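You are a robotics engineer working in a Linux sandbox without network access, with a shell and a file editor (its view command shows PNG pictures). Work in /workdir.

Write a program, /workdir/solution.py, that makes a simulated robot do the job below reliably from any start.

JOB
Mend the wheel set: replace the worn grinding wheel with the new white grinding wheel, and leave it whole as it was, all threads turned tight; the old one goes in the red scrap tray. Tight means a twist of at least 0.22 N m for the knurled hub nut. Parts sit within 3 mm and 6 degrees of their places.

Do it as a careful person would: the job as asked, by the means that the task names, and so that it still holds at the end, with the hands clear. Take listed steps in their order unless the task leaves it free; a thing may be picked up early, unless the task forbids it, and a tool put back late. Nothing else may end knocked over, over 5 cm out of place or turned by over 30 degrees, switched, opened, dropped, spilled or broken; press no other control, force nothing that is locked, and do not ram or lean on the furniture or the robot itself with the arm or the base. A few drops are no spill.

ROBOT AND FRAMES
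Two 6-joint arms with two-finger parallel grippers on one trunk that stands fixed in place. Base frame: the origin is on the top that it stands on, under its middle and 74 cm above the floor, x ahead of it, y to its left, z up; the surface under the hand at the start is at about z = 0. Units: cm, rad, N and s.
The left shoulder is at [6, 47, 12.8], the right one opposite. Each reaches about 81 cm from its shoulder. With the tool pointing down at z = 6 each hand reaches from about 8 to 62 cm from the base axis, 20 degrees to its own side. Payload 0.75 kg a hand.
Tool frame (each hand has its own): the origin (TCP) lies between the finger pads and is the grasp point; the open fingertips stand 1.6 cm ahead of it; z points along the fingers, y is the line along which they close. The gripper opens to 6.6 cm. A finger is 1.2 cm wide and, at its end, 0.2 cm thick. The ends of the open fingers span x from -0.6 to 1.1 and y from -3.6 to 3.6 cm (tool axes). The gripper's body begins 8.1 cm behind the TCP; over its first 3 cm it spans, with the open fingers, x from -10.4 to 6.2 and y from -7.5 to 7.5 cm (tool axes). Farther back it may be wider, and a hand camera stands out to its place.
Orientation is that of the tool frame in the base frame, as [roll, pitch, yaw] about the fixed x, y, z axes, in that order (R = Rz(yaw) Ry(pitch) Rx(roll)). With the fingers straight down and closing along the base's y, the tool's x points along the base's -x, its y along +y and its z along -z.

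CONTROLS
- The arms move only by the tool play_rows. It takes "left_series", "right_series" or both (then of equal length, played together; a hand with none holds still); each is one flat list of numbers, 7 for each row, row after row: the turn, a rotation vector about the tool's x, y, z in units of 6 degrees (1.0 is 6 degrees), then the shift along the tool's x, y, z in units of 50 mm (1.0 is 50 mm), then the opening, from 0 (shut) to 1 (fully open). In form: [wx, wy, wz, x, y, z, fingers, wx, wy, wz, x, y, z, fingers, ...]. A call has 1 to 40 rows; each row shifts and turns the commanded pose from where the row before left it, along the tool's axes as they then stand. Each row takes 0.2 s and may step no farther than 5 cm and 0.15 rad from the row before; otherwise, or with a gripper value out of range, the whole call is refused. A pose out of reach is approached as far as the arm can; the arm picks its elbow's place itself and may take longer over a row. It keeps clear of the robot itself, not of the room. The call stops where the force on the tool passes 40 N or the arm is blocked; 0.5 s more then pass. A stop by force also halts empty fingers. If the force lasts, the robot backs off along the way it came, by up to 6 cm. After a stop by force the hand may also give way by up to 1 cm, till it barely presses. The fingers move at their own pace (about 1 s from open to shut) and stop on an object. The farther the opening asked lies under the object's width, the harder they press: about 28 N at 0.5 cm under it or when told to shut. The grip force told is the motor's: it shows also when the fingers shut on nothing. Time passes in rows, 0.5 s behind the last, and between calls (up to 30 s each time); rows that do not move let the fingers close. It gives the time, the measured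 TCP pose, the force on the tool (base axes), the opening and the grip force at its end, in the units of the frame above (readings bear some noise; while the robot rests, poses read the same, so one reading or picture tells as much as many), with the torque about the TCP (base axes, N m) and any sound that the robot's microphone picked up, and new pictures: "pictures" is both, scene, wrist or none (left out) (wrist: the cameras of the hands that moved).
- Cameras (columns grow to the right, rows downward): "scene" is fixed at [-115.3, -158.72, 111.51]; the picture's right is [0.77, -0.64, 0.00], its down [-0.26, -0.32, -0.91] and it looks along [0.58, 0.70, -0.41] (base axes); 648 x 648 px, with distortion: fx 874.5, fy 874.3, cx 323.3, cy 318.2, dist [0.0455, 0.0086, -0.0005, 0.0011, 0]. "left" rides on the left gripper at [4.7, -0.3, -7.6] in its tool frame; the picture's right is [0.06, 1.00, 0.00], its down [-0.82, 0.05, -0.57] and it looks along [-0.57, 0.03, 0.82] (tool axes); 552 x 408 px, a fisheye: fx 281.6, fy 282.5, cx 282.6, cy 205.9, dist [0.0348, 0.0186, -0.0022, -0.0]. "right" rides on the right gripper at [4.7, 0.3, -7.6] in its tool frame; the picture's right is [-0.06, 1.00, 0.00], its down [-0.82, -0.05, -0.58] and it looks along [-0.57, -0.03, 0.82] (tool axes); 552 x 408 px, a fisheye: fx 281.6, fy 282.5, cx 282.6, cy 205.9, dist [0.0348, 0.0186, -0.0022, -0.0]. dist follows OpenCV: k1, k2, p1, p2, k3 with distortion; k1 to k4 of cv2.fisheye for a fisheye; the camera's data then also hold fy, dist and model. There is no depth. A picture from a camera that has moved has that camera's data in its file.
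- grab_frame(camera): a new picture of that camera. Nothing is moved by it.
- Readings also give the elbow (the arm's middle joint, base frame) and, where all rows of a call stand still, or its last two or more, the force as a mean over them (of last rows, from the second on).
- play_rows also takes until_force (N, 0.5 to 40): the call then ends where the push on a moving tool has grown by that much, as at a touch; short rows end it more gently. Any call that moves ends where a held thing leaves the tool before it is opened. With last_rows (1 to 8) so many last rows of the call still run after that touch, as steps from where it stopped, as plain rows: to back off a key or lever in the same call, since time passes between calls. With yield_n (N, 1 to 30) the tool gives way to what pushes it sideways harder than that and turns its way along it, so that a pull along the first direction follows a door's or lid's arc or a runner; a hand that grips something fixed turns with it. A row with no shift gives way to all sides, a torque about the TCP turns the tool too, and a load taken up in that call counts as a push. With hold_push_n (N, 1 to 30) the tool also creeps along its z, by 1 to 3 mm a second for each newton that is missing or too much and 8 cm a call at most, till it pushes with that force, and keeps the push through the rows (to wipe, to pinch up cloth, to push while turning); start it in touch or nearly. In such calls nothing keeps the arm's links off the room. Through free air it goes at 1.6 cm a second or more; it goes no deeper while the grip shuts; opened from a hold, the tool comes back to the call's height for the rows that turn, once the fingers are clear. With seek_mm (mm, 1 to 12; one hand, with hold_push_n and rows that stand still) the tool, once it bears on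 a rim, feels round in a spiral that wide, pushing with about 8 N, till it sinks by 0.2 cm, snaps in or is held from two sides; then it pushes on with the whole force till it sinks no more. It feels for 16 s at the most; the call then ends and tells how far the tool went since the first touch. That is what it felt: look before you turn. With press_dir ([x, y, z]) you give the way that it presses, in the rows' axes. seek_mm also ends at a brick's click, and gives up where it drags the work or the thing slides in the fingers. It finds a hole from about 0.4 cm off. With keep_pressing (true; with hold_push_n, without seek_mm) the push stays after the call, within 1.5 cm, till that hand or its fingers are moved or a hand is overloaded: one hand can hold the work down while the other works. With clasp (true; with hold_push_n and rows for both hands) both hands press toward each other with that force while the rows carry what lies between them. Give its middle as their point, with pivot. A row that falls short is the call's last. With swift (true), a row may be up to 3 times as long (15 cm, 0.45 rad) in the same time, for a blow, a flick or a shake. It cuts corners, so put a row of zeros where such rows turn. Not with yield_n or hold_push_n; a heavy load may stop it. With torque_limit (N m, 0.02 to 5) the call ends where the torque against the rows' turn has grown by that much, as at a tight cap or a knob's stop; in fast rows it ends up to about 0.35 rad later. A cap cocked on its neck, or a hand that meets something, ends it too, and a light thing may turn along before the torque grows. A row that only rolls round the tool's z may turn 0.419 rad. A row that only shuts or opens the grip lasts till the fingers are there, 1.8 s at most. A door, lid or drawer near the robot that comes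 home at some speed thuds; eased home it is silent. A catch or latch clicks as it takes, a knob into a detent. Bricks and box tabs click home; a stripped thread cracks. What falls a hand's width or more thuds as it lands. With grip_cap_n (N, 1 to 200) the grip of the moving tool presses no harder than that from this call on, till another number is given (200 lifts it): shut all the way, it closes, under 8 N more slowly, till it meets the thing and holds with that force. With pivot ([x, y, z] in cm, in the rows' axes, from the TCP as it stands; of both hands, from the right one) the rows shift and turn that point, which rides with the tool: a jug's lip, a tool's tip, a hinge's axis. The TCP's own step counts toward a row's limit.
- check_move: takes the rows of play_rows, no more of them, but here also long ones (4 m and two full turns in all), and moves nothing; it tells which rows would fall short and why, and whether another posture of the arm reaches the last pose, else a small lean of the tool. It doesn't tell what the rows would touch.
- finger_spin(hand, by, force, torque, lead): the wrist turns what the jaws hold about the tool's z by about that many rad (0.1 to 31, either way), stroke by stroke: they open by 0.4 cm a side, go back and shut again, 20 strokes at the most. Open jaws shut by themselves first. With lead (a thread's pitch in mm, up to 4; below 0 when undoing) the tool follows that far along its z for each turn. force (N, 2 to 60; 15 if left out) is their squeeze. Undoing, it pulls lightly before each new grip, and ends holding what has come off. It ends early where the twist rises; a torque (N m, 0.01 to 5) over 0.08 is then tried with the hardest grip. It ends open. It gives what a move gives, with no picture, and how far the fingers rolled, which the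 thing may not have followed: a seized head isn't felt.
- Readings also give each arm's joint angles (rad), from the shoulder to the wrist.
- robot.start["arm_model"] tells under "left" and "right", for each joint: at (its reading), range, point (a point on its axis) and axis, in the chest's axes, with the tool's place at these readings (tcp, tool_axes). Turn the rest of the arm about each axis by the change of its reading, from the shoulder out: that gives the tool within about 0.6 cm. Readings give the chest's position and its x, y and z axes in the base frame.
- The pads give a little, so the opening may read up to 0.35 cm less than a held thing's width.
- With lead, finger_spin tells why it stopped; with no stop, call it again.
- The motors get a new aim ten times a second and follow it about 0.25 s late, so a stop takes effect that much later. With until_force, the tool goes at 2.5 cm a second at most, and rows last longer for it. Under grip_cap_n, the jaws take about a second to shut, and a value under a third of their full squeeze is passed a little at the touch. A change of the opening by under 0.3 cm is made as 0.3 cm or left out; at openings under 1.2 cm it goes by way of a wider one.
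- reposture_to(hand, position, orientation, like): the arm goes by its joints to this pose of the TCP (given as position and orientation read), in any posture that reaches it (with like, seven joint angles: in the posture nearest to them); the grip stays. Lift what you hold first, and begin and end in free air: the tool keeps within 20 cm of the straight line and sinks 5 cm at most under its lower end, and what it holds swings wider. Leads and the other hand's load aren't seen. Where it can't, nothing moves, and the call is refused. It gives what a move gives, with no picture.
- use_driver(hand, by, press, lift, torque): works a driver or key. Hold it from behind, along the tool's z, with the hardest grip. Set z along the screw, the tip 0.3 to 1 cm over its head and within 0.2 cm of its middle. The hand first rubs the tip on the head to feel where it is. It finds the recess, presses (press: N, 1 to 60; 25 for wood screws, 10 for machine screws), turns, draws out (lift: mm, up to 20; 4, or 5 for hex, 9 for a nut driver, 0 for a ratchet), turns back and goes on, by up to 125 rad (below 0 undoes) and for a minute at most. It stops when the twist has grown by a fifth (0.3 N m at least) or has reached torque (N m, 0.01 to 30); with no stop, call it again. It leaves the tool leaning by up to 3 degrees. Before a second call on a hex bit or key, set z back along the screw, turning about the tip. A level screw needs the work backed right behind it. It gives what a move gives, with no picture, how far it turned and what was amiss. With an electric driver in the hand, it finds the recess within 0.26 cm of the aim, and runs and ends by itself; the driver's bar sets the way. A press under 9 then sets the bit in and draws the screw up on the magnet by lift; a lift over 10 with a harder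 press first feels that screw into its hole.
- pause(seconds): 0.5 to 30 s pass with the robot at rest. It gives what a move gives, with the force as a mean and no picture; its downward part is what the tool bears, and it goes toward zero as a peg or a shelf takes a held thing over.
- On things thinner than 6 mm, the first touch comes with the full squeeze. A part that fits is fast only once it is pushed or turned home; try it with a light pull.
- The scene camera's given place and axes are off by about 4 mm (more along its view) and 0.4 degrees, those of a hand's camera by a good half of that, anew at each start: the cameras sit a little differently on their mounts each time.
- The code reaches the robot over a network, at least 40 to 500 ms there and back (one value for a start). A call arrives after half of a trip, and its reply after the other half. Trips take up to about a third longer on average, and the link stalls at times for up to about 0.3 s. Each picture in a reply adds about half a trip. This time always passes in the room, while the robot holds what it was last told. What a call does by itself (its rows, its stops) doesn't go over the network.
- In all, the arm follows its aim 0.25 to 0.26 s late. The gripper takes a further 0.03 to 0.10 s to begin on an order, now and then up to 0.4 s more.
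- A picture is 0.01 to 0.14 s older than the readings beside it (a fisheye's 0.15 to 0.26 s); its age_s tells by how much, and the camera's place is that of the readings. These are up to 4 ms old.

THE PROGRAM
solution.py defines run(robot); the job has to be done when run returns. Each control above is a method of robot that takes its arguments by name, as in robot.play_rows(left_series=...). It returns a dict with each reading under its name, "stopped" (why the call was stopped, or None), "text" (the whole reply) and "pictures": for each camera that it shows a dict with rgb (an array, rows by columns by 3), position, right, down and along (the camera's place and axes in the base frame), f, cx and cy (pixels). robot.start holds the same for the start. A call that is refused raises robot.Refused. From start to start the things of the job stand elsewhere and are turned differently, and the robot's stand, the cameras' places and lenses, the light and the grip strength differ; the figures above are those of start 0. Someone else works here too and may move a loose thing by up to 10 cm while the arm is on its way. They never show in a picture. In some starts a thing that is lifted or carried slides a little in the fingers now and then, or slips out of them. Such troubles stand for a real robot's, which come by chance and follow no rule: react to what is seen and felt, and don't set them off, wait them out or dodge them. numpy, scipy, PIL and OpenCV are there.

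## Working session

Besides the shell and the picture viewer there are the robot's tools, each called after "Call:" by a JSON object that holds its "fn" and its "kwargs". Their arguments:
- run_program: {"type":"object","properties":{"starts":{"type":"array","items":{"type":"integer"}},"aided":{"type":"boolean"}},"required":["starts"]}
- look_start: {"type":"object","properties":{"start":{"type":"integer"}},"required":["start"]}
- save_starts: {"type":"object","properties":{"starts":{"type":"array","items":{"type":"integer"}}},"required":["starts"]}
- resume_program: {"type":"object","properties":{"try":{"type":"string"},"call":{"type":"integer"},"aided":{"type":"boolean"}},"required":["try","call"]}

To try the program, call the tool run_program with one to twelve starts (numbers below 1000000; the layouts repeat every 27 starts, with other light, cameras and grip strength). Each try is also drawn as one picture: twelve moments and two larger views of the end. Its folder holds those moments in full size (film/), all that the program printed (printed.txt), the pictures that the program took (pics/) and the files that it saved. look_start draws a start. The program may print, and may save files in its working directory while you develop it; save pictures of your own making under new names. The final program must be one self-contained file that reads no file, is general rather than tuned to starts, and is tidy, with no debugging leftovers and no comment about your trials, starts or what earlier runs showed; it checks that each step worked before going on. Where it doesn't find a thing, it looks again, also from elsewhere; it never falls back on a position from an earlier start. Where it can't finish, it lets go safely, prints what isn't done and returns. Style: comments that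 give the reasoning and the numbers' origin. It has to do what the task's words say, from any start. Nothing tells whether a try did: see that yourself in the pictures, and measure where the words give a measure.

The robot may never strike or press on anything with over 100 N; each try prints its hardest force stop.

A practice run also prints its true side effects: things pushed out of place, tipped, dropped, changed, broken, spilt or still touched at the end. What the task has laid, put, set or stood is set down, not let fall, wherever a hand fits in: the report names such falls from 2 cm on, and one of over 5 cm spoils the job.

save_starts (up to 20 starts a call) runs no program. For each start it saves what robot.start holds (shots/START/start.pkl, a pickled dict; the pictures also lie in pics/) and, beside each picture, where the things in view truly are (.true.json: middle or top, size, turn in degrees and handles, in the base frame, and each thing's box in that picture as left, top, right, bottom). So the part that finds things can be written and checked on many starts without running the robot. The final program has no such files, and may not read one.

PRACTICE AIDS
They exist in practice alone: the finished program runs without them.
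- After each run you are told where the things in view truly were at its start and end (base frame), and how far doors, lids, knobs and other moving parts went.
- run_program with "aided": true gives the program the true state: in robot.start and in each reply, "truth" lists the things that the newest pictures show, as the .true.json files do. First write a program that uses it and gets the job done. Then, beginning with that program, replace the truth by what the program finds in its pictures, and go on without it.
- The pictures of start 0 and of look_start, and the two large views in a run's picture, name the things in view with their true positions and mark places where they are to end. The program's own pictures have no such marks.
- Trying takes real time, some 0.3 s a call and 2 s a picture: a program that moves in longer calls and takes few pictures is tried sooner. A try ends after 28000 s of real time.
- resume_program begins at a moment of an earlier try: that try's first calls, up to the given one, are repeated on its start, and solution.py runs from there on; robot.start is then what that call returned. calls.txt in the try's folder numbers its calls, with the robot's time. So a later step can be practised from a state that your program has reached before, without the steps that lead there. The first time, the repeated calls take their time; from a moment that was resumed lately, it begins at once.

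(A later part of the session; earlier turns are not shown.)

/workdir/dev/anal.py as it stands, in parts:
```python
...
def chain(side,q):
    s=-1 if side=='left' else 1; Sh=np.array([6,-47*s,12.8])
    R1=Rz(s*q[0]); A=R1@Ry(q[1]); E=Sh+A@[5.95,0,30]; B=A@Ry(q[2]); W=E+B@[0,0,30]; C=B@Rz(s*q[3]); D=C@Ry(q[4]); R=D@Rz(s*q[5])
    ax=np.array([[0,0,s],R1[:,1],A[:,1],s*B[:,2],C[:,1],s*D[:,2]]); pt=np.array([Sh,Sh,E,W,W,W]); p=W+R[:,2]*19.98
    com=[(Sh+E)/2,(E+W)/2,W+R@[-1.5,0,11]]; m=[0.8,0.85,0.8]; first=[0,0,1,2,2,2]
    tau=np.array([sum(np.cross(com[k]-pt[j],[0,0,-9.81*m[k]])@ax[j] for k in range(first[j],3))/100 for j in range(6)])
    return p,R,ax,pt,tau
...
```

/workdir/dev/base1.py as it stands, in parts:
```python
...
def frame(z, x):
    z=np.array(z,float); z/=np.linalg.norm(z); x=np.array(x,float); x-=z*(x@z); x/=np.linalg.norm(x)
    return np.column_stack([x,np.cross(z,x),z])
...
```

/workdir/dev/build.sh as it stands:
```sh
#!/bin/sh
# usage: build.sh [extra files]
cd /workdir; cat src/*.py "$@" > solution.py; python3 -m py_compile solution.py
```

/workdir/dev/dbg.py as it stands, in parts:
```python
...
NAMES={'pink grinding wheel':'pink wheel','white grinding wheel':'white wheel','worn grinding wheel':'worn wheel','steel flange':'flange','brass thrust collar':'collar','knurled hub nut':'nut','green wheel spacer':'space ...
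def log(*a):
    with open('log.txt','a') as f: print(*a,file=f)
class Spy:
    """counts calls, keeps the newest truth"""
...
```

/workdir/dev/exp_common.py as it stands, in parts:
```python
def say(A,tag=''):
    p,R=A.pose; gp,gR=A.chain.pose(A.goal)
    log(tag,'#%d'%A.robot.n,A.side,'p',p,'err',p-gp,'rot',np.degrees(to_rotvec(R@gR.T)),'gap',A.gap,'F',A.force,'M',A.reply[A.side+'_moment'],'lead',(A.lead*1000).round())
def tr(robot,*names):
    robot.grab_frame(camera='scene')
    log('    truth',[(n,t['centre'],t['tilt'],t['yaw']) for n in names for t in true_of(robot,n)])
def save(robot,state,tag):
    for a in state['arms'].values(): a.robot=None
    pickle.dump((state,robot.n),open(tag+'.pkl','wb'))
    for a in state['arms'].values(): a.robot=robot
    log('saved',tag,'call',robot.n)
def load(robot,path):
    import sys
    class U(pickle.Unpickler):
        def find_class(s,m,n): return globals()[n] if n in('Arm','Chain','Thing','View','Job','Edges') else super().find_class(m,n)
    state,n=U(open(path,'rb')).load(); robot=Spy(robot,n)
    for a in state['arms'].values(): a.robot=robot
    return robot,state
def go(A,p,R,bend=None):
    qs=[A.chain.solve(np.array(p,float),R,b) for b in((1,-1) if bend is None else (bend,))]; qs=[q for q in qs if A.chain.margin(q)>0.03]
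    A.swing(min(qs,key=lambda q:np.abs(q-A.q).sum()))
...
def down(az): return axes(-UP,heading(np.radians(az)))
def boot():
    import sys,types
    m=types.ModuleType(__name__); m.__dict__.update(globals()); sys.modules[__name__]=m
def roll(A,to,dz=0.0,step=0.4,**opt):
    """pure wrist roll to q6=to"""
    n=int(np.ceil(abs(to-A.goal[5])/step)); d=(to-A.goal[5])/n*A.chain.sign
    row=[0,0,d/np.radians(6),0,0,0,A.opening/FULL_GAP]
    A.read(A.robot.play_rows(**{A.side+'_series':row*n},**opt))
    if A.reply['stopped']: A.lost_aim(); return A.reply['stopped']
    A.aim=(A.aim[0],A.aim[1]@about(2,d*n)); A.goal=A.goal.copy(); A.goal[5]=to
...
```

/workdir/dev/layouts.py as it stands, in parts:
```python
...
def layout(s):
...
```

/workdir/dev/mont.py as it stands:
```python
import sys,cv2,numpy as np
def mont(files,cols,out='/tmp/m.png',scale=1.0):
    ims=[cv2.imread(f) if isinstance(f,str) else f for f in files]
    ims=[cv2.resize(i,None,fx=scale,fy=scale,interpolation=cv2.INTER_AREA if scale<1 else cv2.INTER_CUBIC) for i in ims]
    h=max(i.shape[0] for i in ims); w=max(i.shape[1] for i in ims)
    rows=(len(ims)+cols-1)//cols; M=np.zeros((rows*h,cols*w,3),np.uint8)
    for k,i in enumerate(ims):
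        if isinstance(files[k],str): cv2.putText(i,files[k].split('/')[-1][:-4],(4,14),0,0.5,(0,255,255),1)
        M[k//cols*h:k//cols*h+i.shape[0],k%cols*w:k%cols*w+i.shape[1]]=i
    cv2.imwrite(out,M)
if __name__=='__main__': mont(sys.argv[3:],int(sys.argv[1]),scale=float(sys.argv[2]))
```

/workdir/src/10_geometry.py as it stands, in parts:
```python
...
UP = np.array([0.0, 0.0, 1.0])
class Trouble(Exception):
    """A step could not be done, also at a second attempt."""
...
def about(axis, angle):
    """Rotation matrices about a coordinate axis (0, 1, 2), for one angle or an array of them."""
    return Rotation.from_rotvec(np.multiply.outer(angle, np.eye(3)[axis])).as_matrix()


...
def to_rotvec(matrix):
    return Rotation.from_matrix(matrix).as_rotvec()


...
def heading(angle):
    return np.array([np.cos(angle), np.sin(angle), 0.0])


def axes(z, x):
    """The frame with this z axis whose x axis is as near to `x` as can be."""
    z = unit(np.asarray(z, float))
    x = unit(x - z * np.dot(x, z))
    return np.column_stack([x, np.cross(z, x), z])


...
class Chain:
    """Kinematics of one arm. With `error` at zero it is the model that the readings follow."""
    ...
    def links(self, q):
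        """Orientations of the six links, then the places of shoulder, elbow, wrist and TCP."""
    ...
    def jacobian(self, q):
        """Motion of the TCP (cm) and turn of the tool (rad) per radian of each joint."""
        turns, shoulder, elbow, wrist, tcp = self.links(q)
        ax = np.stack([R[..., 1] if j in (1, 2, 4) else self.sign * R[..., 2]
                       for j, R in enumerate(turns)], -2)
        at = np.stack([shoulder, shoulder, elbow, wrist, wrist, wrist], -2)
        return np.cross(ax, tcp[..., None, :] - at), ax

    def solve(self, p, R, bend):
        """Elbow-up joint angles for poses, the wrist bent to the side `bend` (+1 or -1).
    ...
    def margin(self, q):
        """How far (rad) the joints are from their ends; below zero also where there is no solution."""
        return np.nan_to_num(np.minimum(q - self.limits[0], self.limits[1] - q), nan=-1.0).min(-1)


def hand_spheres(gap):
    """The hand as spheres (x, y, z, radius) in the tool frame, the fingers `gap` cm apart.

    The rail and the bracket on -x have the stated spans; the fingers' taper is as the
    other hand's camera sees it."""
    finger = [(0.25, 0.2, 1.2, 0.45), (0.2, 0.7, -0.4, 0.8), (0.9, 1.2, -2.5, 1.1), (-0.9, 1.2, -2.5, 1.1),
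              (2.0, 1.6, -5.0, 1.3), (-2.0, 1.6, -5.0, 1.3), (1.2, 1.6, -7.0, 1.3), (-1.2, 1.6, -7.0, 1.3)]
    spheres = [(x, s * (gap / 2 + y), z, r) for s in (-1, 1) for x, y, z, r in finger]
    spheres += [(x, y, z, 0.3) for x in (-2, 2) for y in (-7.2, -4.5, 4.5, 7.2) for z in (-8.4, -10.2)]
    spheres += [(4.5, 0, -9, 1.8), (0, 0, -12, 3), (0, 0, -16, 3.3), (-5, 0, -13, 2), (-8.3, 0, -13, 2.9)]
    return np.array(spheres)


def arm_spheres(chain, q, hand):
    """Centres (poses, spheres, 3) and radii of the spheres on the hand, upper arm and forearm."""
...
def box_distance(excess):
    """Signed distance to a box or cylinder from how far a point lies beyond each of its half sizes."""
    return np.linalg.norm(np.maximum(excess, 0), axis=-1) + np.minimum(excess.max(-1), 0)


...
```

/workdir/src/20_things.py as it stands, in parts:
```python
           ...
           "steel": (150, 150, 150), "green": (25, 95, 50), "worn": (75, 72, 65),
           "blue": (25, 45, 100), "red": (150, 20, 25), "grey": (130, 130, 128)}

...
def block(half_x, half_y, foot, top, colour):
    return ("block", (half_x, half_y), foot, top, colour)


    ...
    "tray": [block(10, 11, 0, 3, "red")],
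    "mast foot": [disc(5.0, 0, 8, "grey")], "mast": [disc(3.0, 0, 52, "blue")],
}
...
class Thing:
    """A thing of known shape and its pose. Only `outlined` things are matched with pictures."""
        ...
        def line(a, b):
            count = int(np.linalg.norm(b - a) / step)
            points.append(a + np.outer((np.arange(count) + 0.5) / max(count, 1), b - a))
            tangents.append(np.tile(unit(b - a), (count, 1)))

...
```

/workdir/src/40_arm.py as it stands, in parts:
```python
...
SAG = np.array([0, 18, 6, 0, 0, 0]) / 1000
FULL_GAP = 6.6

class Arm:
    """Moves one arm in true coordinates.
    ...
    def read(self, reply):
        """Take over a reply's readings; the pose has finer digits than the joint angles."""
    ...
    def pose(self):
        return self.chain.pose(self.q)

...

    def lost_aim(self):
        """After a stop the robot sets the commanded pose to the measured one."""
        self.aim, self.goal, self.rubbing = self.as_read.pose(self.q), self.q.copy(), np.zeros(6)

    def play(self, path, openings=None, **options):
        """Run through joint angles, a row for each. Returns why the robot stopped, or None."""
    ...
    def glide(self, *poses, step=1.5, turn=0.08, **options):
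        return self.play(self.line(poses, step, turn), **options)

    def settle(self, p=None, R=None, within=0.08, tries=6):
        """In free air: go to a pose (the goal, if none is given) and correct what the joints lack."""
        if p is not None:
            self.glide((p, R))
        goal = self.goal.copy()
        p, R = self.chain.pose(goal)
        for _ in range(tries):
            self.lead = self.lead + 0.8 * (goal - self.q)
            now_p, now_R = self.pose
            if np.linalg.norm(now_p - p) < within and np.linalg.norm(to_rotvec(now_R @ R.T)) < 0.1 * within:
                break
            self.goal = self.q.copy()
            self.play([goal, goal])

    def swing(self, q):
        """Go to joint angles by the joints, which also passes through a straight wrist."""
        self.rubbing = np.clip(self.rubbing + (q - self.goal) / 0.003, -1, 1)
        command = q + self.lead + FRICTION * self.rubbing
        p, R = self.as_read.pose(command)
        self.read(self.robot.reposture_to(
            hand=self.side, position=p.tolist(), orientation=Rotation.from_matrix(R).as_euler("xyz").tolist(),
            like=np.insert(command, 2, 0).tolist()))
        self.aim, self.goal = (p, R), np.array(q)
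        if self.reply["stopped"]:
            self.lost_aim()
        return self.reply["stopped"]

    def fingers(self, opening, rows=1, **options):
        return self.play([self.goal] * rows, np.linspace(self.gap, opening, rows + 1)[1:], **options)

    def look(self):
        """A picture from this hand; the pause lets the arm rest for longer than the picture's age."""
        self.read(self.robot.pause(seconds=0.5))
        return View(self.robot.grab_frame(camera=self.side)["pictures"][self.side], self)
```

```bash
cd /workdir; python3 - <<'E'
import re
s=open('src/40_arm.py').read()
old=s[s.index('    def settle('):s.index('    def swing(')]
new='''    def settle(self, p=None, R=None, within=0.08, tries=6):
        """In free air: go to a pose (the goal, if none is given) and correct what the joints lack."""
        if p is not None and self.glide((p, R)):
            raise Trouble(f"the {self.side} hand met something")
        goal = self.goal.copy()
        p, R = self.chain.pose(goal)
        for _ in range(tries):
            self.lead = np.clip(self.lead + 0.8 * (goal - self.q), -LEAD_LIMIT, LEAD_LIMIT)
            now_p, now_R = self.pose
            if np.linalg.norm(now_p - p) < within and np.linalg.norm(to_rotvec(now_R @ R.T)) < 0.1 * within:
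                break
            self.goal = self.q.copy()
            if self.play([goal, goal]):
                raise Trouble(f"the {self.side} hand met something")

'''
s=s.replace(old,new).replace("FULL_GAP = 6.6","LEAD_LIMIT = np.array([20, 60, 50, 70, 70, 70]) / 1000\nFULL_GAP = 6.6")
open('src/40_arm.py','w').write(s)
s=open('src/20_things.py').read()
s=s.replace('''    "mast foot":''','''    "leaflet": [block(0.2, 21, 0, 31, "paper")],
    "mast foot":''').replace('"grey": (130, 130, 128)}','"grey": (130, 130, 128),\n           "paper": (215, 210, 195)}')
open('src/20_things.py','w').write(s)
E
cat > src/50_room.py <<'E'


# ---------------------------------------------------------------- keeping clear

WALL = 60.0  # the wall beside the bench begins this far from the robot's middle


class Room:
    """The arms and all that they have to keep clear of."""

    def __init__(self, arms):
        self.arms = arms
        self.things = [Thing("mast foot", (0, 0, 0), outlined=False),
                       Thing("mast", (0, 0, 7), about(1, -0.3), outlined=False)]

    def distance(self, P, skip=()):
        found = [P[..., 2], WALL - np.abs(P[..., 1])]
        return np.min(found + [thing.distance(P) for thing in self.things if thing not in skip], 0)

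    def clearance(self, arm, q, gap, touching=(), load=None):
        """For each posture: the least distance from the arm and its load to anything else.

        touching: the things that the fingers and the load are meant to come close to.
        load: spheres in the tool frame."""
        q = np.atleast_2d(q)
        hand = hand_spheres(gap)
        hand = hand if load is None else np.vstack([load, hand])
        P, radii = arm_spheres(arm.chain, np.nan_to_num(q), hand)
        count, tips = len(hand), len(hand) - BODY_SPHERES
        found = [self.distance(P, touching) - radii]
        found += [thing.distance(P[:, tips:]) - radii[tips:] for thing in touching]
        own = P[:, count:count + 8]  # the upper arm and the elbow's half of the forearm
        found.append(sphere_gaps(P[:, :count], radii[:count], own, radii[count:count + 8]))
        for other in self.arms:
            found.append(base_distance(P[:, :count], other.chain.shoulder) - radii[:count])
            if other is not arm:
                found.append(sphere_gaps(P, radii, *arm_spheres(other.chain, other.q, other.spheres())) - 1)
        least = np.concatenate(found, 1).min(1)
        return np.where(arm.chain.margin(q) > 0.04, least, -9.0)
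E
cat >> src/10_geometry.py <<'E'


def sphere_gaps(P, radii, Q, other_radii):
    return (np.linalg.norm(P[:, :, None] - Q[:, None], axis=-1) - other_radii).min(2) - radii


def base_distance(P, shoulder):
    """Distance to an arm's base: its plate, its motor and the box behind it."""
    X = P - shoulder * [1, 1, 0]
    radial = np.hypot(X[..., 0], X[..., 1])
    return np.min([box_distance(np.stack([radial - 10.5, X[..., 2] - 1.5], -1)),
                   box_distance(np.stack([radial - 6.5, X[..., 2] - 9.0], -1)),
                   box_distance(np.abs(X - [-14, 0, 0]) - [6.5, 5.5, 6.0])], 0)
E
python3 - <<'E'
s=open('/workdir/src/10_geometry.py').read()
s=s.replace('''def hand_spheres(gap):''','''BODY_SPHERES = 21  # so many of the hand's spheres, the last ones, are not on the fingers


def hand_spheres(gap):''')
open('/workdir/src/10_geometry.py','w').write(s)
s=open('/workdir/src/40_arm.py').read()
s=s.replace('''    def lost_aim(self):''','''    def spheres(self):
        return hand_spheres(self.gap)

    def lost_aim(self):''')
open('/workdir/src/40_arm.py','w').write(s)
E
cat >> dev/exp_common.py <<'E'
def truth_room(robot,state):
    room=Room(list(state['arms'].values())); robot.grab_frame(camera='scene'); T={}
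    S=state['S']; T['hub']=Thing('hub',S); k=0
    for t in robot.truth:
        n=NAMES.get(t['name'])
        if n: k+=n=='rest'; T[n+(str(k) if n=='rest' else '')]=Thing(n,t['centre'][:2]+[t['foot_top_z'][0]],about(2,np.radians(t['yaw'])))
        if t['name']=='leaflet':
            y=np.radians(t['yaw']+90); T['leaflet']=Thing('leaflet',np.r_[t['centre'][:2],0]-9.65*heading(y),about(2,y)@about(1,0.54),outlined=False)
    room.things+=list(T.values()); return room,T
def chk(room,A,poses,touching=(),gap=None,load=None):
    path=A.line(poses); c=room.clearance(A,path,A.gap if gap is None else gap,touching,load).min(); log('   clearance %.2f'%c)
    if c<0: raise Trouble('would collide')
E
cat > dev/exp3.py <<'E'
def ring_to(room,A,T,src,zgrip,dst,az,ztop=21.5,az2=None):
    robot=A.robot; az2=az if az2 is None else az2; name=T.name
    if src is not None:
        A.fingers(6.6); A.glide((np.r_[src[:2],ztop],down(az)),step=3,turn=.13); A.settle(); A.settle(src+UP*zgrip,down(az)); say(A,'at '+name); A.look()
        A.fingers(0); say(A,'shut'); tr(robot,name)
    p,R=A.chain.pose(A.goal)
    r=A.glide((np.r_[p[:2],ztop],R),step=0.5); say(A,'lifted '+str(r)); tr(robot,name); A.look()
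    chk(room,A,[(np.r_[dst[:2],ztop],down(az2)),(dst+UP*(zgrip+1),down(az2))],[T],6.6)
    A.glide((np.r_[dst[:2],ztop],down(az2)),step=3,turn=.13); A.settle(dst+UP*(zgrip+1),down(az2)); say(A,'over'); tr(robot,name)
    r=A.glide((dst+UP*(zgrip-0.1),down(az2)),step=0.3); say(A,'down '+str(r)); tr(robot,name)
    A.fingers(6.6); say(A,'open'); tr(robot,name); A.glide((dst+UP*8,down(az2))); A.look(); A.glide((np.r_[dst[:2],ztop],down(az2)),step=3); T.p=dst
def run(robot):
    boot(); robot,state=load(robot,'/workdir/runs/010_start2/off.pkl'); A=state['arms']['left']; B=state['arms']['right']; S=state['S']
    room,T=truth_room(robot,state)
    p,R=A.chain.pose(A.goal)
    A.glide((p+UP*4,R),step=0.4); say(A,'up'); tr(robot,'nut'); roll(A,0.)
    p,R=A.chain.pose(A.goal); A.glide((p,down(180)))
    ring_to(room,A,T['nut'],None,1.9,np.array([35,9.,0]),180)
    ring_to(room,A,T['collar'],S+UP*13.6,1.9,np.array([33,-1.,0]),180)
    ring_to(room,A,T['flange'],S+UP*12.0,1.9,np.array([30,-9.,0]),180)
    go(A,S+[0,0,24],down(180),1); A.look()
    go(A,[30,47,32],down(180),1)
    go(B,S+[3,-12,18],axes([-.2,1,-.1],[0,0,1.])); B.look()
    go(B,S+[2,-7,17],axes([-.2,1,-.0],[0,0,1.])); B.look()
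    go(B,[30,-47,32],down(180),1)
    save(robot,state,'rings')
E
dev/build.sh dev/dbg.py dev/exp_common.py dev/exp3.py
```

```text
(no output)
```

Call:
{"fn": "resume_program", "kwargs": {"try": "010_start2", "call": 131, "aided": true}}

```text
start 2: the program crashed; ended at 264 s after 47 calls; force stops 0; side effects: wh collar is still touched; picture: runs/012_start2/film.png
truly, at the start (base frame, cm): white grinding wheel middle [4.1, 20.4, 4.1], turned -30.0 degrees; green wheel spacer middle [18.0, 7.5, 9.5], turned -90.0 degrees; pink grinding wheel middle [18.0, 7.5, 11.4], turned -90.0 degrees; steel flange middle [18.0, 7.5, 12.8], turned -90.0 degrees; brass thrust collar middle [18.0, 7.5, 14.4], turned -90.0 degrees; knurled hub nut middle [18.0, 7.5, 16.2], turned -90.0 degrees; worn grinding wheel middle [18.0, 7.5, 7.6], turned -90.0 degrees; scrap top [16.5, -24.3, 0.4], turned -109.0 degrees; wheel rest middle [33.0, 23.5, 2.3], turned -90.0 degrees; red scrap tray middle [16.5, -24.3, 1.5], turned -109.0 degrees; leaflet middle [56.8, -1.5, 13.3], turned -91.0 degrees; wheel rest middle [19.0, 38.5, 2.3], turned -90.0 degrees; wheel rest middle [4.1, 20.4, 2.3], turned -55.0 degrees
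truly, at the end (base frame, cm): white grinding wheel middle [4.1, 20.4, 4.1], turned -30.0 degrees; green wheel spacer middle [18.0, 7.5, 9.5], turned -90.0 degrees; pink grinding wheel middle [18.0, 7.5, 11.4], turned -90.0 degrees; steel flange middle [18.0, 7.5, 12.8], turned -90.0 degrees; brass thrust collar middle [18.0, 7.6, 20.1], turned -90.0 degrees; knurled hub nut middle [35.3, 8.9, 1.0], turned 22.0 degrees; worn grinding wheel middle [18.0, 7.5, 7.6], turned -90.0 degrees; scrap top [16.5, -24.3, 0.4], turned -109.0 degrees; wheel rest middle [4.1, 20.4, 2.3], turned -55.0 degrees; wheel rest middle [33.0, 23.5, 2.3], turned -90.0 degrees; wheel rest middle [19.0, 38.5, 2.3], turned -90.0 degrees; red scrap tray middle [16.5, -24.3, 1.5], turned -109.0 degrees; safety goggles middle [58.0, -36.5, 3.7], turned -110.0 degrees; leaflet middle [56.8, -1.5, 13.3], turned -91.0 degrees
Traceback (most recent call last):
  File "solution.py", line 811, in run
    ring_to(room,A,T['collar'],S+UP*13.6,1.9,np.array([33,-1.,0]),180)
    ~~~~~~~^^^^^^^^^^^^^^^^^^^^^^^^^^^^^^^^^^^^^^^^^^^^^^^^^^^^^^^^^^^
  File "solution.py", line 800, in ring_to
    chk(room,A,[(np.r_[dst[:2],ztop],down(az2)),(dst+UP*(zgrip+1),down(az2))],[T],6.6)
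    ~~~^^^^^^^^^^^^^^^^^^^^^^^^^^^^^^^^^^^^^^^^^^^^^^^^^^^^^^^^^^^^^^^^^^^^^^^^^^^^^^^
  File "solution.py", line 791, in chk
    path=A.line(poses); c=room.clearance(A,path,A.gap if gap is None else gap,touching,load).min(); log('   clearance %.2f'%c)
  File "solution.py", line 628, in line
    raise Trouble(f"the {self.side} arm cannot reach a pose")
<run_path>.Trouble: the left arm cannot reach a pose
```

```bash
cd /workdir; cut -c1-420 runs/012_start2/log.txt; python3 dev/mont.py 2 1 $(ls runs/012_start2/pics/*left.png | tail -4)
```

```text
up #133 left p [18.03  7.56 21.38] err [ 0.03  0.06 -0.32] rot [ 0.1   0.12 -0.03] gap 4.95 F [ 1.4  0.3 -6.8] M [-0.21, -0.05, -0.03] lead [ -0. -24.  -6.   1.  -3.   2.]
    truth [('nut', [18.0, 7.6, 20.9], 0, 114.0)]
lifted None #137 left p [18.02  7.5  21.69] err [0.02 0.   0.19] rot [-0.39 -0.02  0.06] gap 4.95 F [  3.9 -11.    2.7] M [0.21, 0.13, 0.03] lead [ -0. -24.  -6.   1.  -3.   2.]
    truth [('nut', [18.1, 7.4, 21.1], 0, 22.0)]
   clearance 1.25
over #148 left p [34.95  8.9   3.02] err [-0.05 -0.1   0.12] rot [-0.08  0.09  0.13] gap 4.95 F [ 3.8 -5.2 -6.3] M [-0.02, -0.01, -0.02] lead [  1. -35.  -6.  -1.  -2.   6.]
    truth [('nut', [35.0, 8.9, 2.4], 0, 22.0)]
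down None #150 left p [35.12  8.83  2.43] err [ 0.12 -0.17  0.63] rot [-0.48 -0.5   0.16] gap 4.95 F [ 2.4 -2.1  0.8] M [0.16, 0.16, -0.03] lead [  1. -35.  -6.  -1.  -2.   6.]
    truth [('nut', [35.2, 8.8, 1.8], 1, 22.0)]
open #152 left p [35.14  8.83  2.34] err [ 0.14 -0.17  0.54] rot [-0.48 -0.54  0.23] gap 6.53 F [ 1.6 -3.   0.6] M [0.2, 0.07, -0.01] lead [  1. -35.  -6.  -1.  -2.   6.]
    truth [('nut', [35.3, 8.9, 1.0], 0, 22.0)]
at collar #170 left p [17.99  7.57 15.37] err [-0.01  0.07 -0.13] rot [ 0.32 -0.06  0.19] gap 6.53 F [ 1.1 -0.3  0.8] M [-0.24, -0.04, -0.03] lead [ -0. -18.  -3.  -2.   1.   4.]
shut #173 left p [17.96  7.58 15.34] err [-0.04  0.08 -0.16] rot [0.41 0.04 0.19] gap 4.42 F [-1.6  1.8  0. ] M [-0.26, -0.04, 0.0] lead [ -0. -18.  -3.  -2.   1.   4.]
    truth [('collar', [18.0, 7.5, 14.4], 0, -90.0)]
lifted None #175 left p [17.98  7.66 20.9 ] err [-0.02  0.16 -0.6 ] rot [ 1.02 -0.05  0.22] gap 4.42 F [ 0.1  0.6 -7.7] M [-0.15, -0.1, 0.02] lead [ -0. -18.  -3.  -2.   1.   4.]
    truth [('collar', [18.0, 7.6, 19.9], 1, -90.0)]
```

View /tmp/m.png

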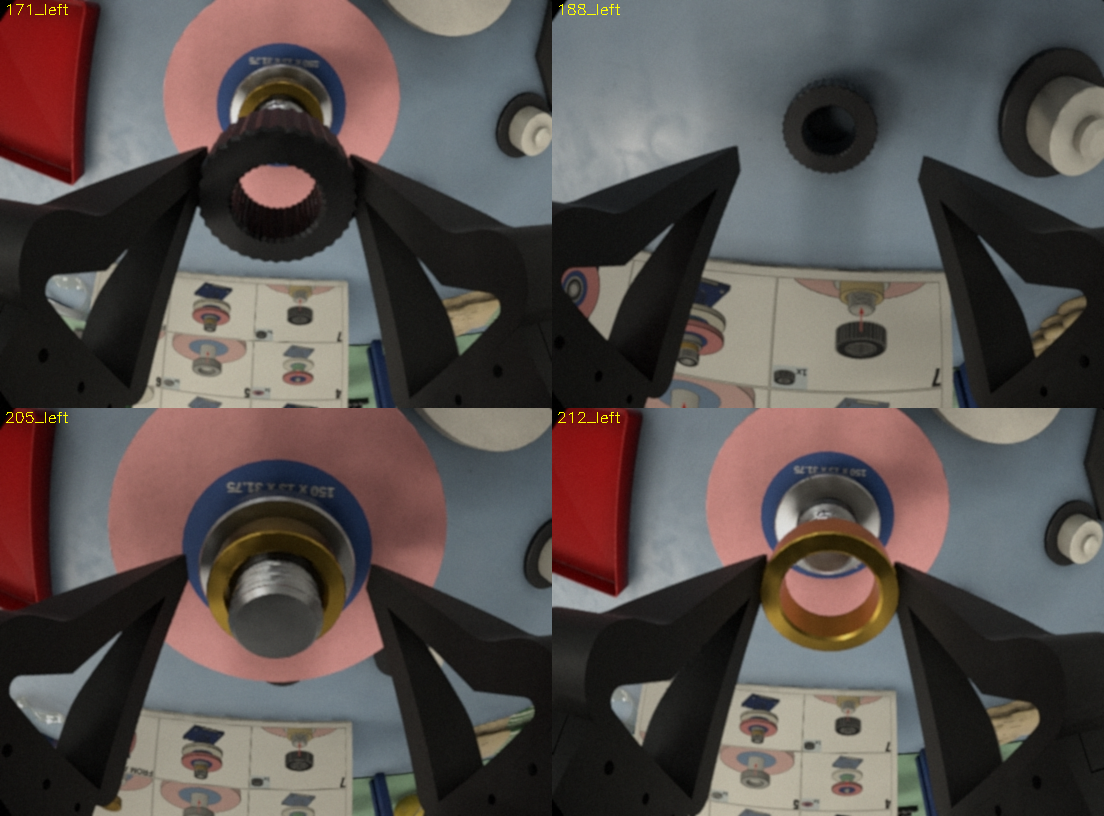

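```bash
cd /workdir; cat > dev/exp4.py <<'E'
def run(robot):
    boot(); robot=Spy(robot); arms={s:Arm(robot,s) for s in('left','right')}; rng=np.random.default_rng(1); data=[]
    room=Room(list(arms.values())); room.things.append(Thing('tray',[20,0,15])); room.things.append(Thing('leaflet',[40,0,0],about(1,.4)))
    for A in arms.values(): go(A,[30,47*np.sign(A.chain.shoulder[1]),32],down(180),1)
    for A in arms.values():
        k=0
        while k<12:
            q=rng.uniform([-1.3,-.9,.5,-2.5,-1.6,-2.5],[1.3,.9,2.5,2.5,2,2.5]); P,r=arm_spheres(A.chain,np.linspace(A.goal,q,30),hand_spheres(6.6))
            if abs(q[4])<.4 or room.clearance(A,np.linspace(A.goal,q,30),6.6).min()<4 or P[:,:37,2].min()<16 or P[...,0].max()>62: continue
            try: A.swing(q)
            except robot.Refused: continue
            k+=1; q0=q.copy()
            for i in range(5):
                d=rng.choice([-1,1],6); q=A.goal+d*np.array([.04,.07,.05,.06,.06,.06])
                if A.chain.margin(q)<.1 or room.clearance(A,q,6.6).min()<3: continue
                if A.play([(A.goal+q)/2,q]): break
                qc=A.as_read.solve(*A.aim,A.bend)
                data.append(dict(side=A.side,q=A.q.copy(),qc=qc,d=d,F=A.force,M=np.array(A.reply[A.side+'_moment'])))
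                if i==4:
                    A.read(robot.pause(seconds=2)); data[-1].update(q2=A.q.copy())
        go(A,[30,47*np.sign(A.chain.shoulder[1]),32],down(180),1)
    pickle.dump(data,open('servo.pkl','wb'))
E
dev/build.sh dev/dbg.py dev/exp_common.py dev/exp4.py
```

```text
(no output)
```

Call:
{"fn": "run_program", "kwargs": {"starts": [2,7]}}

```text
start 2: the simulator could not run this start; take another

start 7: the simulator could not run this start; take another
```

```bash
cd /workdir; ls runs; cat runs/013_start2/log.txt | cut -c1-300| head
```

```text
002_start1
004_start0
005_start4
006_start4
006_start9
007_start3
008_start3
009_start2
010_start2
011_start2
012_start2
013_start2
013_start7cat: runs/013_start2/log.txt: No such file or directory
```

```bash
cd /workdir; ls -la runs/013_start2 runs/013_start7; cat runs/013_start2/calls.txt runs/013_start2/printed.txt 2>/dev/null| tail; ps aux | sort -k3 -n -r | head -5
cat > /tmp/t.py <<'E'
import sys; sys.path.insert(0,'/workdir/dev'); exec(open('/workdir/solution.py').read()); from layouts import layout
class R: start=layout(2)['start']
arms={s:Arm(R,s) for s in('left','right')}
room=Room(list(arms.values())); room.things.append(Thing('tray',[20,0,15])); room.things.append(Thing('leaflet',[40,0,0],about(1,.4)))
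for A in arms.values():
    A.q=A.chain.solve(np.array([30,47*np.sign(A.chain.shoulder[1]),32.]),down(180),1)
for A in arms.values(): print(A.q,room.clearance(A,A.q,6.6))
E
timeout 60 python3 /tmp/t.py
```

```text
runs/013_start2:
total 56
drwxr-xr-x  4 agent agent  4096 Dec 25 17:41 .
drwxr-xr-x 15 agent agent  4096 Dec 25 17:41 ..
drwxr-xr-x  2 agent agent  4096 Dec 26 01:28 .link
drwxr-xr-x  2 agent agent  4096 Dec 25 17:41 pics
-rw-r--r--  1 agent agent     0 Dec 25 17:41 printed.txt
-rw-r--r--  1 agent agent 40862 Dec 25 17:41 solution.py

runs/013_start7:
total 56
drwxr-xr-x  4 agent agent  4096 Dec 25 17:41 .
drwxr-xr-x 15 agent agent  4096 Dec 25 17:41 ..
drwxr-xr-x  2 agent agent  4096 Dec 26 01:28 .link
drwxr-xr-x  2 agent agent  4096 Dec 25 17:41 pics
-rw-r--r--  1 agent agent     0 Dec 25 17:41 printed.txt
-rw-r--r--  1 agent agent 40862 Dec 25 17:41 solution.py
root        15  0.1  0.0      0     0 ?        I    Dec25   0:59 [rcu_preempt]
root         1  0.1  0.3  64852 12844 ?        S<Ll Dec25   1:01 /process_api --firecracker-init --addr 0.0.0.0:2024 --max-ws-buffer-size 32768 --block-local-connections --log-vsock-port 5002 --control-vsock-port 5001 --listen-vsock-port 2024 --tcp-readiness-only --auth-required
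root      2086  0.0  0.0      0     0 ?        I    01:28   0:00 [kdamond.0]
root      2062  0.0  0.0      0     0 ?        I    01:28   0:00 [kworker/1:2]
[ 0.   -0.35  1.62  0.    1.87  0.  ] [5.5]
[ 0.   -0.35  1.62  0.    1.87  0.  ] [5.5]
```

```bash
cd /workdir; sed -i 's/time.sleep(2)/threading.Event().wait(2)/' dev/dbg.py; dev/build.sh dev/dbg.py dev/exp_common.py dev/exp4.py
```

```text
(no output)
```

Call:
{"fn": "run_program", "kwargs": {"starts": [2,7]}}

```text
start 2: the program ran to its end; ended at 284 s after 152 calls; force stops 0; side effects: none; picture: runs/014_start2/film.png
truly, at the start (base frame, cm): white grinding wheel middle [4.1, 20.4, 4.1], turned -30.0 degrees; green wheel spacer middle [18.0, 7.5, 9.5], turned -90.0 degrees; pink grinding wheel middle [18.0, 7.5, 11.4], turned -90.0 degrees; steel flange middle [18.0, 7.5, 12.8], turned -90.0 degrees; brass thrust collar middle [18.0, 7.5, 14.4], turned -90.0 degrees; knurled hub nut middle [18.0, 7.5, 16.2], turned -90.0 degrees; worn grinding wheel middle [18.0, 7.5, 7.6], turned -90.0 degrees; scrap top [16.5, -24.3, 0.4], turned -109.0 degrees; wheel rest middle [33.0, 23.5, 2.3], turned -90.0 degrees; red scrap tray middle [16.5, -24.3, 1.5], turned -109.0 degrees; leaflet middle [56.8, -1.5, 13.3], turned -91.0 degrees; wheel rest middle [19.0, 38.5, 2.3], turned -90.0 degrees; wheel rest middle [4.1, 20.4, 2.3], turned -55.0 degrees
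truly, at the end (base frame, cm): white grinding wheel middle [4.1, 20.4, 4.1], turned -30.0 degrees; green wheel spacer middle [18.0, 7.5, 9.5], turned -90.0 degrees; pink grinding wheel middle [18.0, 7.5, 11.4], turned -90.0 degrees; steel flange middle [18.0, 7.5, 12.8], turned -90.0 degrees; brass thrust collar middle [18.0, 7.5, 14.4], turned -90.0 degrees; knurled hub nut middle [18.0, 7.5, 16.2], turned -90.0 degrees; worn grinding wheel middle [18.0, 7.5, 7.6], turned -90.0 degrees; scrap top [16.5, -24.3, 0.4], turned -109.0 degrees; wheel rest middle [19.0, 38.5, 2.3], turned -90.0 degrees; wheel rest middle [33.0, 23.5, 2.3], turned -90.0 degrees; safety goggles middle [58.0, -36.5, 3.7], turned -110.0 degrees; red scrap tray middle [16.5, -24.3, 1.5], turned -109.0 degrees; work gloves middle [58.3, 50.3, 1.3], turned -78.0 degrees

start 7: the program ran to its end; ended at 260 s after 150 calls; force stops 0; side effects: none; picture: runs/014_start7/film.png
truly, at the start (base frame, cm): white grinding wheel middle [-0.1, 22.8, 4.1], turned -43.0 degrees; green wheel spacer middle [18.0, 7.5, 9.5], turned -90.0 degrees; pink grinding wheel middle [18.0, 7.5, 11.4], turned -90.0 degrees; steel flange middle [18.0, 7.5, 12.8], turned -90.0 degrees; brass thrust collar middle [18.0, 7.5, 14.4], turned -90.0 degrees; knurled hub nut middle [18.0, 7.5, 16.2], turned -90.0 degrees; worn grinding wheel middle [18.0, 7.5, 7.6], turned -90.0 degrees; scrap top [18.2, -24.3, 0.4], turned -94.0 degrees; wheel rest middle [33.0, 23.5, 2.3], turned -90.0 degrees; leaflet middle [56.6, 12.1, 13.3], turned -94.0 degrees; wheel rest middle [19.0, 38.5, 2.3], turned -90.0 degrees; safety goggles middle [58.0, -36.5, 3.7], turned -110.0 degrees; red scrap tray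 middle [18.2, -24.3, 1.5], turned -94.0 degrees; wheel rest middle [-0.1, 22.8, 2.3], turned -68.0 degrees
truly, at the end (base frame, cm): white grinding wheel middle [-0.1, 22.8, 4.1], turned -43.0 degrees; green wheel spacer middle [18.0, 7.5, 9.5], turned -90.0 degrees; pink grinding wheel middle [18.0, 7.5, 11.4], turned -90.0 degrees; steel flange middle [18.0, 7.5, 12.8], turned -90.0 degrees; brass thrust collar middle [18.0, 7.5, 14.4], turned -90.0 degrees; knurled hub nut middle [18.0, 7.5, 16.2], turned -90.0 degrees; worn grinding wheel middle [18.0, 7.5, 7.6], turned -90.0 degrees; scrap top [18.2, -24.3, 0.4], turned -94.0 degrees; wheel rest middle [19.0, 38.5, 2.3], turned -90.0 degrees; wheel rest middle [33.0, 23.5, 2.3], turned -90.0 degrees; safety goggles middle [58.0, -36.5, 3.7], turned -110.0 degrees; red scrap tray middle [18.2, -24.3, 1.5], turned -94.0 degrees; work gloves middle [58.3, 50.3, 1.3], turned -78.0 degrees
```

```bash
cd /workdir; ls runs; cat runs/014_start2/log.txt | cut -c1-300| head
```

```text
002_start1
004_start0
005_start4
006_start4
006_start9
007_start3
008_start3
009_start2
010_start2
011_start2
012_start2
013_start2
013_start7
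014_start2
014_start7
   #142 play_rows  ["right hand out of reach, approached as far as the arm can: row 2 (row 2: the arm can't take that pose from this posture; short by 1.9 cm and 0.052 rad)"]
```

```bash
cd /workdir; cat > dev/servo.py <<'E'
import sys,pickle,glob; sys.path.insert(0,'dev'); exec(open('src/10_geometry.py').read()); from layouts import layout
np.set_printoptions(precision=3,suppress=True,linewidth=160)
st=layout(2)['start']
def feats(ch,q):
    turns,sh,el,wr,tcp=ch.links(q); _,ax=ch.jacobian(q); at=[sh,sh,el,wr,wr,wr]
    # first moments (kg m): upper z, upper x, forearm z, hand z, hand x
    vec=[(turns[1][:,2],1),(turns[1][:,0],1),(turns[2][:,2],2),(turns[5][:,2],5),(turns[5][:,0],5)]
    return np.array([[np.cross(v,-9.81*UP)@ax[j]*(j<=l) for v,l in vec] for j in range(6)])
for f in sorted(glob.glob('runs/014*/servo.pkl')):
  D=pickle.load(open(f,'rb'))
  for side in('left','right'):
    ch=Chain(side,st); d=[x for x in D if x['side']==side]
    E=np.array([x['qc']-x['q'] for x in d]); G=np.array([feats(ch,x['q']) for x in d]); dr=np.array([x['d'] for x in d])
    T=np.array([ch.jacobian(x['q'])[0]@x['F']/100+ch.jacobian(x['q'])[1]@x['M'] for x in d])
    print(f,side,len(d))
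    for j in range(6):
        A=np.column_stack([T[:,j],G[:,j]]); c=np.linalg.lstsq(A,E[:,j],rcond=1e-6)[0]
        kp=-1/c[0]; tau=G[:,j]@c[1:]*kp
        B=np.column_stack([dr[:,j],dr[:,j]*np.abs(tau),np.ones(len(d)),tau]); c2=np.linalg.lstsq(B,E[:,j],rcond=1e-6)[0]
        print(j,'kp %.1f'%kp,'moments',-c[1:]*kp,'res %.4f'%np.std(A@c-E[:,j]),'| f0,f1,off,sag (mrad)',c2*1000,'res %.4f'%np.std(B@c2-E[:,j]),'tau rng',tau.min().round(1),tau.max().round(1))
    print('creep',np.abs(np.array([x['q2']-x['q'] for x in d if 'q2' in x])).mean(0)*1000)
E
python3 dev/servo.py
```

```text
runs/014_start2/servo.pkl left 53
0 kp -1311.5 moments [0. 0. 0. 0. 0.] res 0.4521 | f0,f1,off,sag (mrad) [ 57.519   0.    -52.889   0.   ] res 0.4486 tau rng -0.0 -0.0
1 kp 141.2 moments [0.154 0.173 0.057 0.04  0.034] res 0.0087 | f0,f1,off,sag (mrad) [5.904 3.583 5.335 9.633] res 0.0058 tau rng -2.9 -0.5
2 kp 216.6 moments [-0.     0.     0.1   -0.043 -0.018] res 0.0108 | f0,f1,off,sag (mrad) [ 8.799 -1.816  1.676  5.661] res 0.0101 tau rng -1.2 -0.1
3 kp 54.1 moments [-0.    -0.    -0.     0.178  0.114] res 0.3102 | f0,f1,off,sag (mrad) [-170.331  171.141   58.86    -3.582] res 0.3010 tau rng -1.5 1.2
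4 kp 1764.6 moments [-0.    -0.    -0.     2.124 -3.057] res 0.0270 | f0,f1,off,sag (mrad) [ 8.022 -0.544  3.588  0.57 ] res 0.0269 tau rng -19.8 20.2
5 kp -1.9 moments [0.    0.    0.    0.    0.009] res 0.1502 | f0,f1,off,sag (mrad) [  47.676 -476.969   27.149 -144.095] res 0.1493 tau rng -0.1 0.1
creep [1.176 1.251 3.231 2.233 1.959 2.139]
runs/014_start2/servo.pkl right 50
0 kp -20.5 moments [0. 0. 0. 0. 0.] res 1.0907 | f0,f1,off,sag (mrad) [326.935   0.    323.457   0.   ] res 1.0478 tau rng -0.0 -0.0
 ** On entry to DLASCL parameter number  4 had an illegal value
 ** On entry to DLASCL parameter number  4 had an illegal valueTraceback (most recent call last):
  File "/workdir/dev/servo.py", line 19, in <module>
    B=np.column_stack([dr[:,j],dr[:,j]*np.abs(tau),np.ones(len(d)),tau]); c2=np.linalg.lstsq(B,E[:,j],rcond=1e-6)[0]
                                                                             ~~~~~~~~~~~~~~~^^^^^^^^^^^^^^^^^^^^^
    x, resids, rank, s = _umath_linalg.lstsq(a, b, rcond,
                         ~~~~~~~~~~~~~~~~~~~^^^^^^^^^^^^^
                                             signature=signature)
                                             ^^^^^^^^^^^^^^^^^^^^
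    raise LinAlgError("SVD did not converge in Linear Least Squares")
numpy.linalg.LinAlgError: SVD did not converge in Linear Least Squares
```

```bash
cd /workdir; python3 - <<'E'
s=open('dev/servo.py').read()
s=s.replace("d=[x for x in D if x['side']==side]","d=[x for x in D if x['side']==side and np.abs(x['qc']-x['q']).max()<0.09]")
s=s.replace("    print('creep'","    if f.endswith('2/servo.pkl') and side=='left': print(np.column_stack([E*1000,dr[:,1:3],T])[:22].round(1))\n    print('creep'")
open('dev/servo.py','w').write(s)
E
python3 dev/servo.py
```

```text
runs/014_start2/servo.pkl left 52
0 kp 882.7 moments [-0. -0. -0. -0. -0.] res 0.0060 | f0,f1,off,sag (mrad) [3.98  0.    0.649 0.   ] res 0.0046 tau rng 0.0 0.0
1 kp 141.3 moments [0.156 0.167 0.064 0.039 0.035] res 0.0087 | f0,f1,off,sag (mrad) [6.042 3.543 5.137 9.562] res 0.0058 tau rng -2.9 -0.5
2 kp 216.2 moments [ 0.    -0.     0.106 -0.054 -0.004] res 0.0109 | f0,f1,off,sag (mrad) [10.454 -4.27  -0.096  3.067] res 0.0101 tau rng -1.1 -0.3
3 kp 226.8 moments [ 0.    -0.    -0.     0.17  -0.183] res 0.0092 | f0,f1,off,sag (mrad) [ 6.226 -2.063 -0.745  4.247] res 0.0087 tau rng -1.9 2.3
4 kp -3916.3 moments [ 0.     0.     0.    -2.512  0.733] res 0.0070 | f0,f1,off,sag (mrad) [ 2.606  0.251 -0.21  -0.189] res 0.0047 tau rng -21.7 19.4
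5 kp 83.7 moments [-0.    -0.    -0.     0.     0.026] res 0.0101 | f0,f1,off,sag (mrad) [  6.221 -12.587   0.121  17.099] res 0.0090 tau rng -0.3 0.2
[[ -6.1 -13.2   2.9   7.7   3.8  -5.1  -1.    1.   -0.1   0.4  -2.    0.5  -0.8  -0. ]
 [ -2.8  -4.3 -22.1   1.7   2.    8.6  -1.   -1.    0.3   1.5   2.   -0.6   0.7  -0. ]
 [ 11.8   3.1  -3.3 -20.  -17.1  18.1   1.    1.    0.6  -1.7  -2.1   0.6   0.1  -0. ]
 [ -3.1   3.5  -0.1   5.8   7.5   7.8   1.    1.    0.2  -1.4  -1.9   0.5  -0.2  -0. ]
 [ -9.4 -14.2   0.5   2.3   1.8  14.7  -1.    1.   -0.4   0.1  -2.1   0.5  -0.7  -0.1]
 [ -0.9 -46.2  12.1  16.5   2.7 -13.   -1.    1.   -2.    3.   -0.6   0.3  -1.9  -0.1]
 [  5.7  -7.4 -11.3   1.2  -7.8  -5.3   1.   -1.    1.   -0.5   2.2  -0.5   1.3   0.1]
 [ -4.4 -43.8   5.3   1.9   7.8  -0.7  -1.    1.   -0.7   1.8  -1.3   0.5  -1.5   0. ]
 [ -3.9 -43.1  -1.2  23.8   7.9 -22.2  -1.   -1.    0.7   2.3   1.6  -0.6  -0.2  -0. ]
 [  4.   -2.8  -1.9   5.1  -0.2  -4.2   1.   -1.   -0.3  -3.1  -1.7   0.1  -2.5   0. ]
 [  6.4  -6.2  19.2   1.   -4.4  -0.3   1.    1.   -0.4  -0.8  -0.7   0.1   0.   -0. ]
 [  1.1  -5.3  -0.5  -0.1  -4.4 -13.5   1.   -1.    0.4  -2.7  -1.3  -0.1  -1.9   0.1]
 [  5.7  -5.8   4.7  -1.5   1.5   3.9   1.    1.   -0.5  -1.6  -1.    0.2  -0.6   0. ]
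 [  2.  -31.9  -5.8 -10.6   8.8   4.5  -1.    1.   -0.4   4.8   1.9   0.1   1.8   0.1]
 [ -4.8 -26.9  -2.9  -1.1   2.2  16.9  -1.    1.   -0.4   0.5  -2.2   0.5   1.1  -0.1]
 [ -4.3   1.9 -17.   14.7  -1.1   0.7   1.   -1.    1.8  -0.3   2.3  -0.7  -1.7  -0.1]
 [  2.8 -27.2 -13.8   1.1  12.2   0.3  -1.   -1.    0.3   1.1   1.8  -0.6  -0.7  -0. ]
 [  7.7 -26.2   8.6   6.   -0.8   3.5  -1.    1.   -1.1   0.3  -2.    0.5   1.6  -0.1]
 [  5.2  -0.6 -11.4  12.5  10.2   0.    1.   -1.    0.6  -0.4   2.1  -0.8  -1.5  -0.1]
 [ -2.9   1.4  -4.3   6.7   4.5   2.4   1.    1.   -0.2  -1.4  -1.2   0.6  -1.3  -0. ]
 [  6.  -49.4  16.3   2.1  -8.3 -14.5  -1.   -1.   -0.    2.    1.4  -0.7   1.2  -0. ]
 [ -0.3  -5.5  11.6  13.8  -9.7 -11.7   1.    1.    0.4  -1.9  -1.2   0.5  -0.1  -0. ]]
creep [1.176 1.251 3.231 2.233 1.959 2.139]
runs/014_start2/servo.pkl right 42
0 kp 4308.1 moments [-0. -0. -0. -0. -0.] res 0.0053 | f0,f1,off,sag (mrad) [ 3.477  0.    -0.076  0.   ] res 0.0041 tau rng 0.0 0.0
1 kp 146.5 moments [ 0.157 -0.062  0.262 -0.058  0.001] res 0.0102 | f0,f1,off,sag (mrad) [ 7.38   4.696 -2.285  7.67 ] res 0.0057 tau rng -2.6 -0.0
2 kp 229.8 moments [ 0.    -0.     0.172 -0.016  0.003] res 0.0104 | f0,f1,off,sag (mrad) [-0.318  6.685  1.073  5.989] res 0.0090 tau rng -1.7 -1.0
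3 kp -505.5 moments [ 0.     0.     0.    -0.458  0.106] res 0.0060 | f0,f1,off,sag (mrad) [ 4.487 -0.301 -0.025 -1.675] res 0.0048 tau rng -4.0 3.8
4 kp 2053.6 moments [-0.    -0.    -0.    -0.251 -0.082] res 0.0064 | f0,f1,off,sag (mrad) [ 7.026 -4.266  1.052  1.029] res 0.0045 tau rng -1.8 2.5
5 kp 15.2 moments [-0. -0. -0.  0.  0.] res 0.0071 | f0,f1,off,sag (mrad) [   -0.522 16771.737     1.656  1131.435] res 0.0068 tau rng -0.0 0.0
creep [2.192 1.779 3.419 2.664 3.573 2.034]
runs/014_start7/servo.pkl left 52
0 kp 526.5 moments [-0. -0. -0. -0. -0.] res 0.0083 | f0,f1,off,sag (mrad) [1.94  0.    0.817 0.   ] res 0.0082 tau rng 0.0 0.0
1 kp 119.8 moments [ 0.087  0.21  -0.045  0.001  0.021] res 0.0096 | f0,f1,off,sag (mrad) [11.197  3.106  2.319 10.631] res 0.0075 tau rng -1.9 -0.3
2 kp 201.7 moments [ 0.     0.     0.172 -0.009 -0.163] res 0.0133 | f0,f1,off,sag (mrad) [5.51  2.127 1.452 6.034] res 0.0123 tau rng -3.1 0.7
3 kp -466.4 moments [-0.     0.     0.    -0.486 -0.152] res 0.0102 | f0,f1,off,sag (mrad) [-0.356  1.276  1.236 -1.463] res 0.0099 tau rng -3.5 3.7
4 kp -1890.1 moments [ 0.     0.     0.    -0.629 -1.438] res 0.0104 | f0,f1,off,sag (mrad) [ 4.983  0.286 -0.345 -0.189] res 0.0085 tau rng -8.2 11.0
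5 kp 21.6 moments [-0.    -0.    -0.     0.    -0.004] res 0.0097 | f0,f1,off,sag (mrad) [ 3.664  4.832 -0.055 31.8  ] res 0.0092 tau rng -0.0 0.0
creep [1.302 1.714 2.949 2.425 1.503 1.751]
runs/014_start7/servo.pkl right 37
0 kp -820.9 moments [0. 0. 0. 0. 0.] res 0.0086 | f0,f1,off,sag (mrad) [-0.066  0.     2.644  0.   ] res 0.0087 tau rng -0.0 -0.0
1 kp 154.5 moments [ 0.353  0.182  0.096 -0.125  0.018] res 0.0130 | f0,f1,off,sag (mrad) [ 9.135  3.042 -3.805  6.202] res 0.0084 tau rng -4.0 0.6
2 kp 181.4 moments [-0.    -0.     0.015  0.075  0.007] res 0.0161 | f0,f1,off,sag (mrad) [ 5.846  7.776  2.117 13.459] res 0.0164 tau rng -0.9 0.1
3 kp 306.8 moments [ 0.    -0.    -0.     0.287 -0.137] res 0.0094 | f0,f1,off,sag (mrad) [ 5.825 -0.37  -1.966  2.595] res 0.0082 tau rng -2.7 2.5
4 kp -7161.3 moments [ 0.     0.     0.    -1.217  0.598] res 0.0077 | f0,f1,off,sag (mrad) [ 1.794  0.68   1.429 -0.576] res 0.0054 tau rng -9.8 11.6
5 kp 408.5 moments [-0.    -0.    -0.    -0.     0.098] res 0.0117 | f0,f1,off,sag (mrad) [1.635 0.939 1.16  3.734] res 0.0115 tau rng -0.9 0.5
creep [3.231 1.263 3.018 2.643 2.113 2.117]
```

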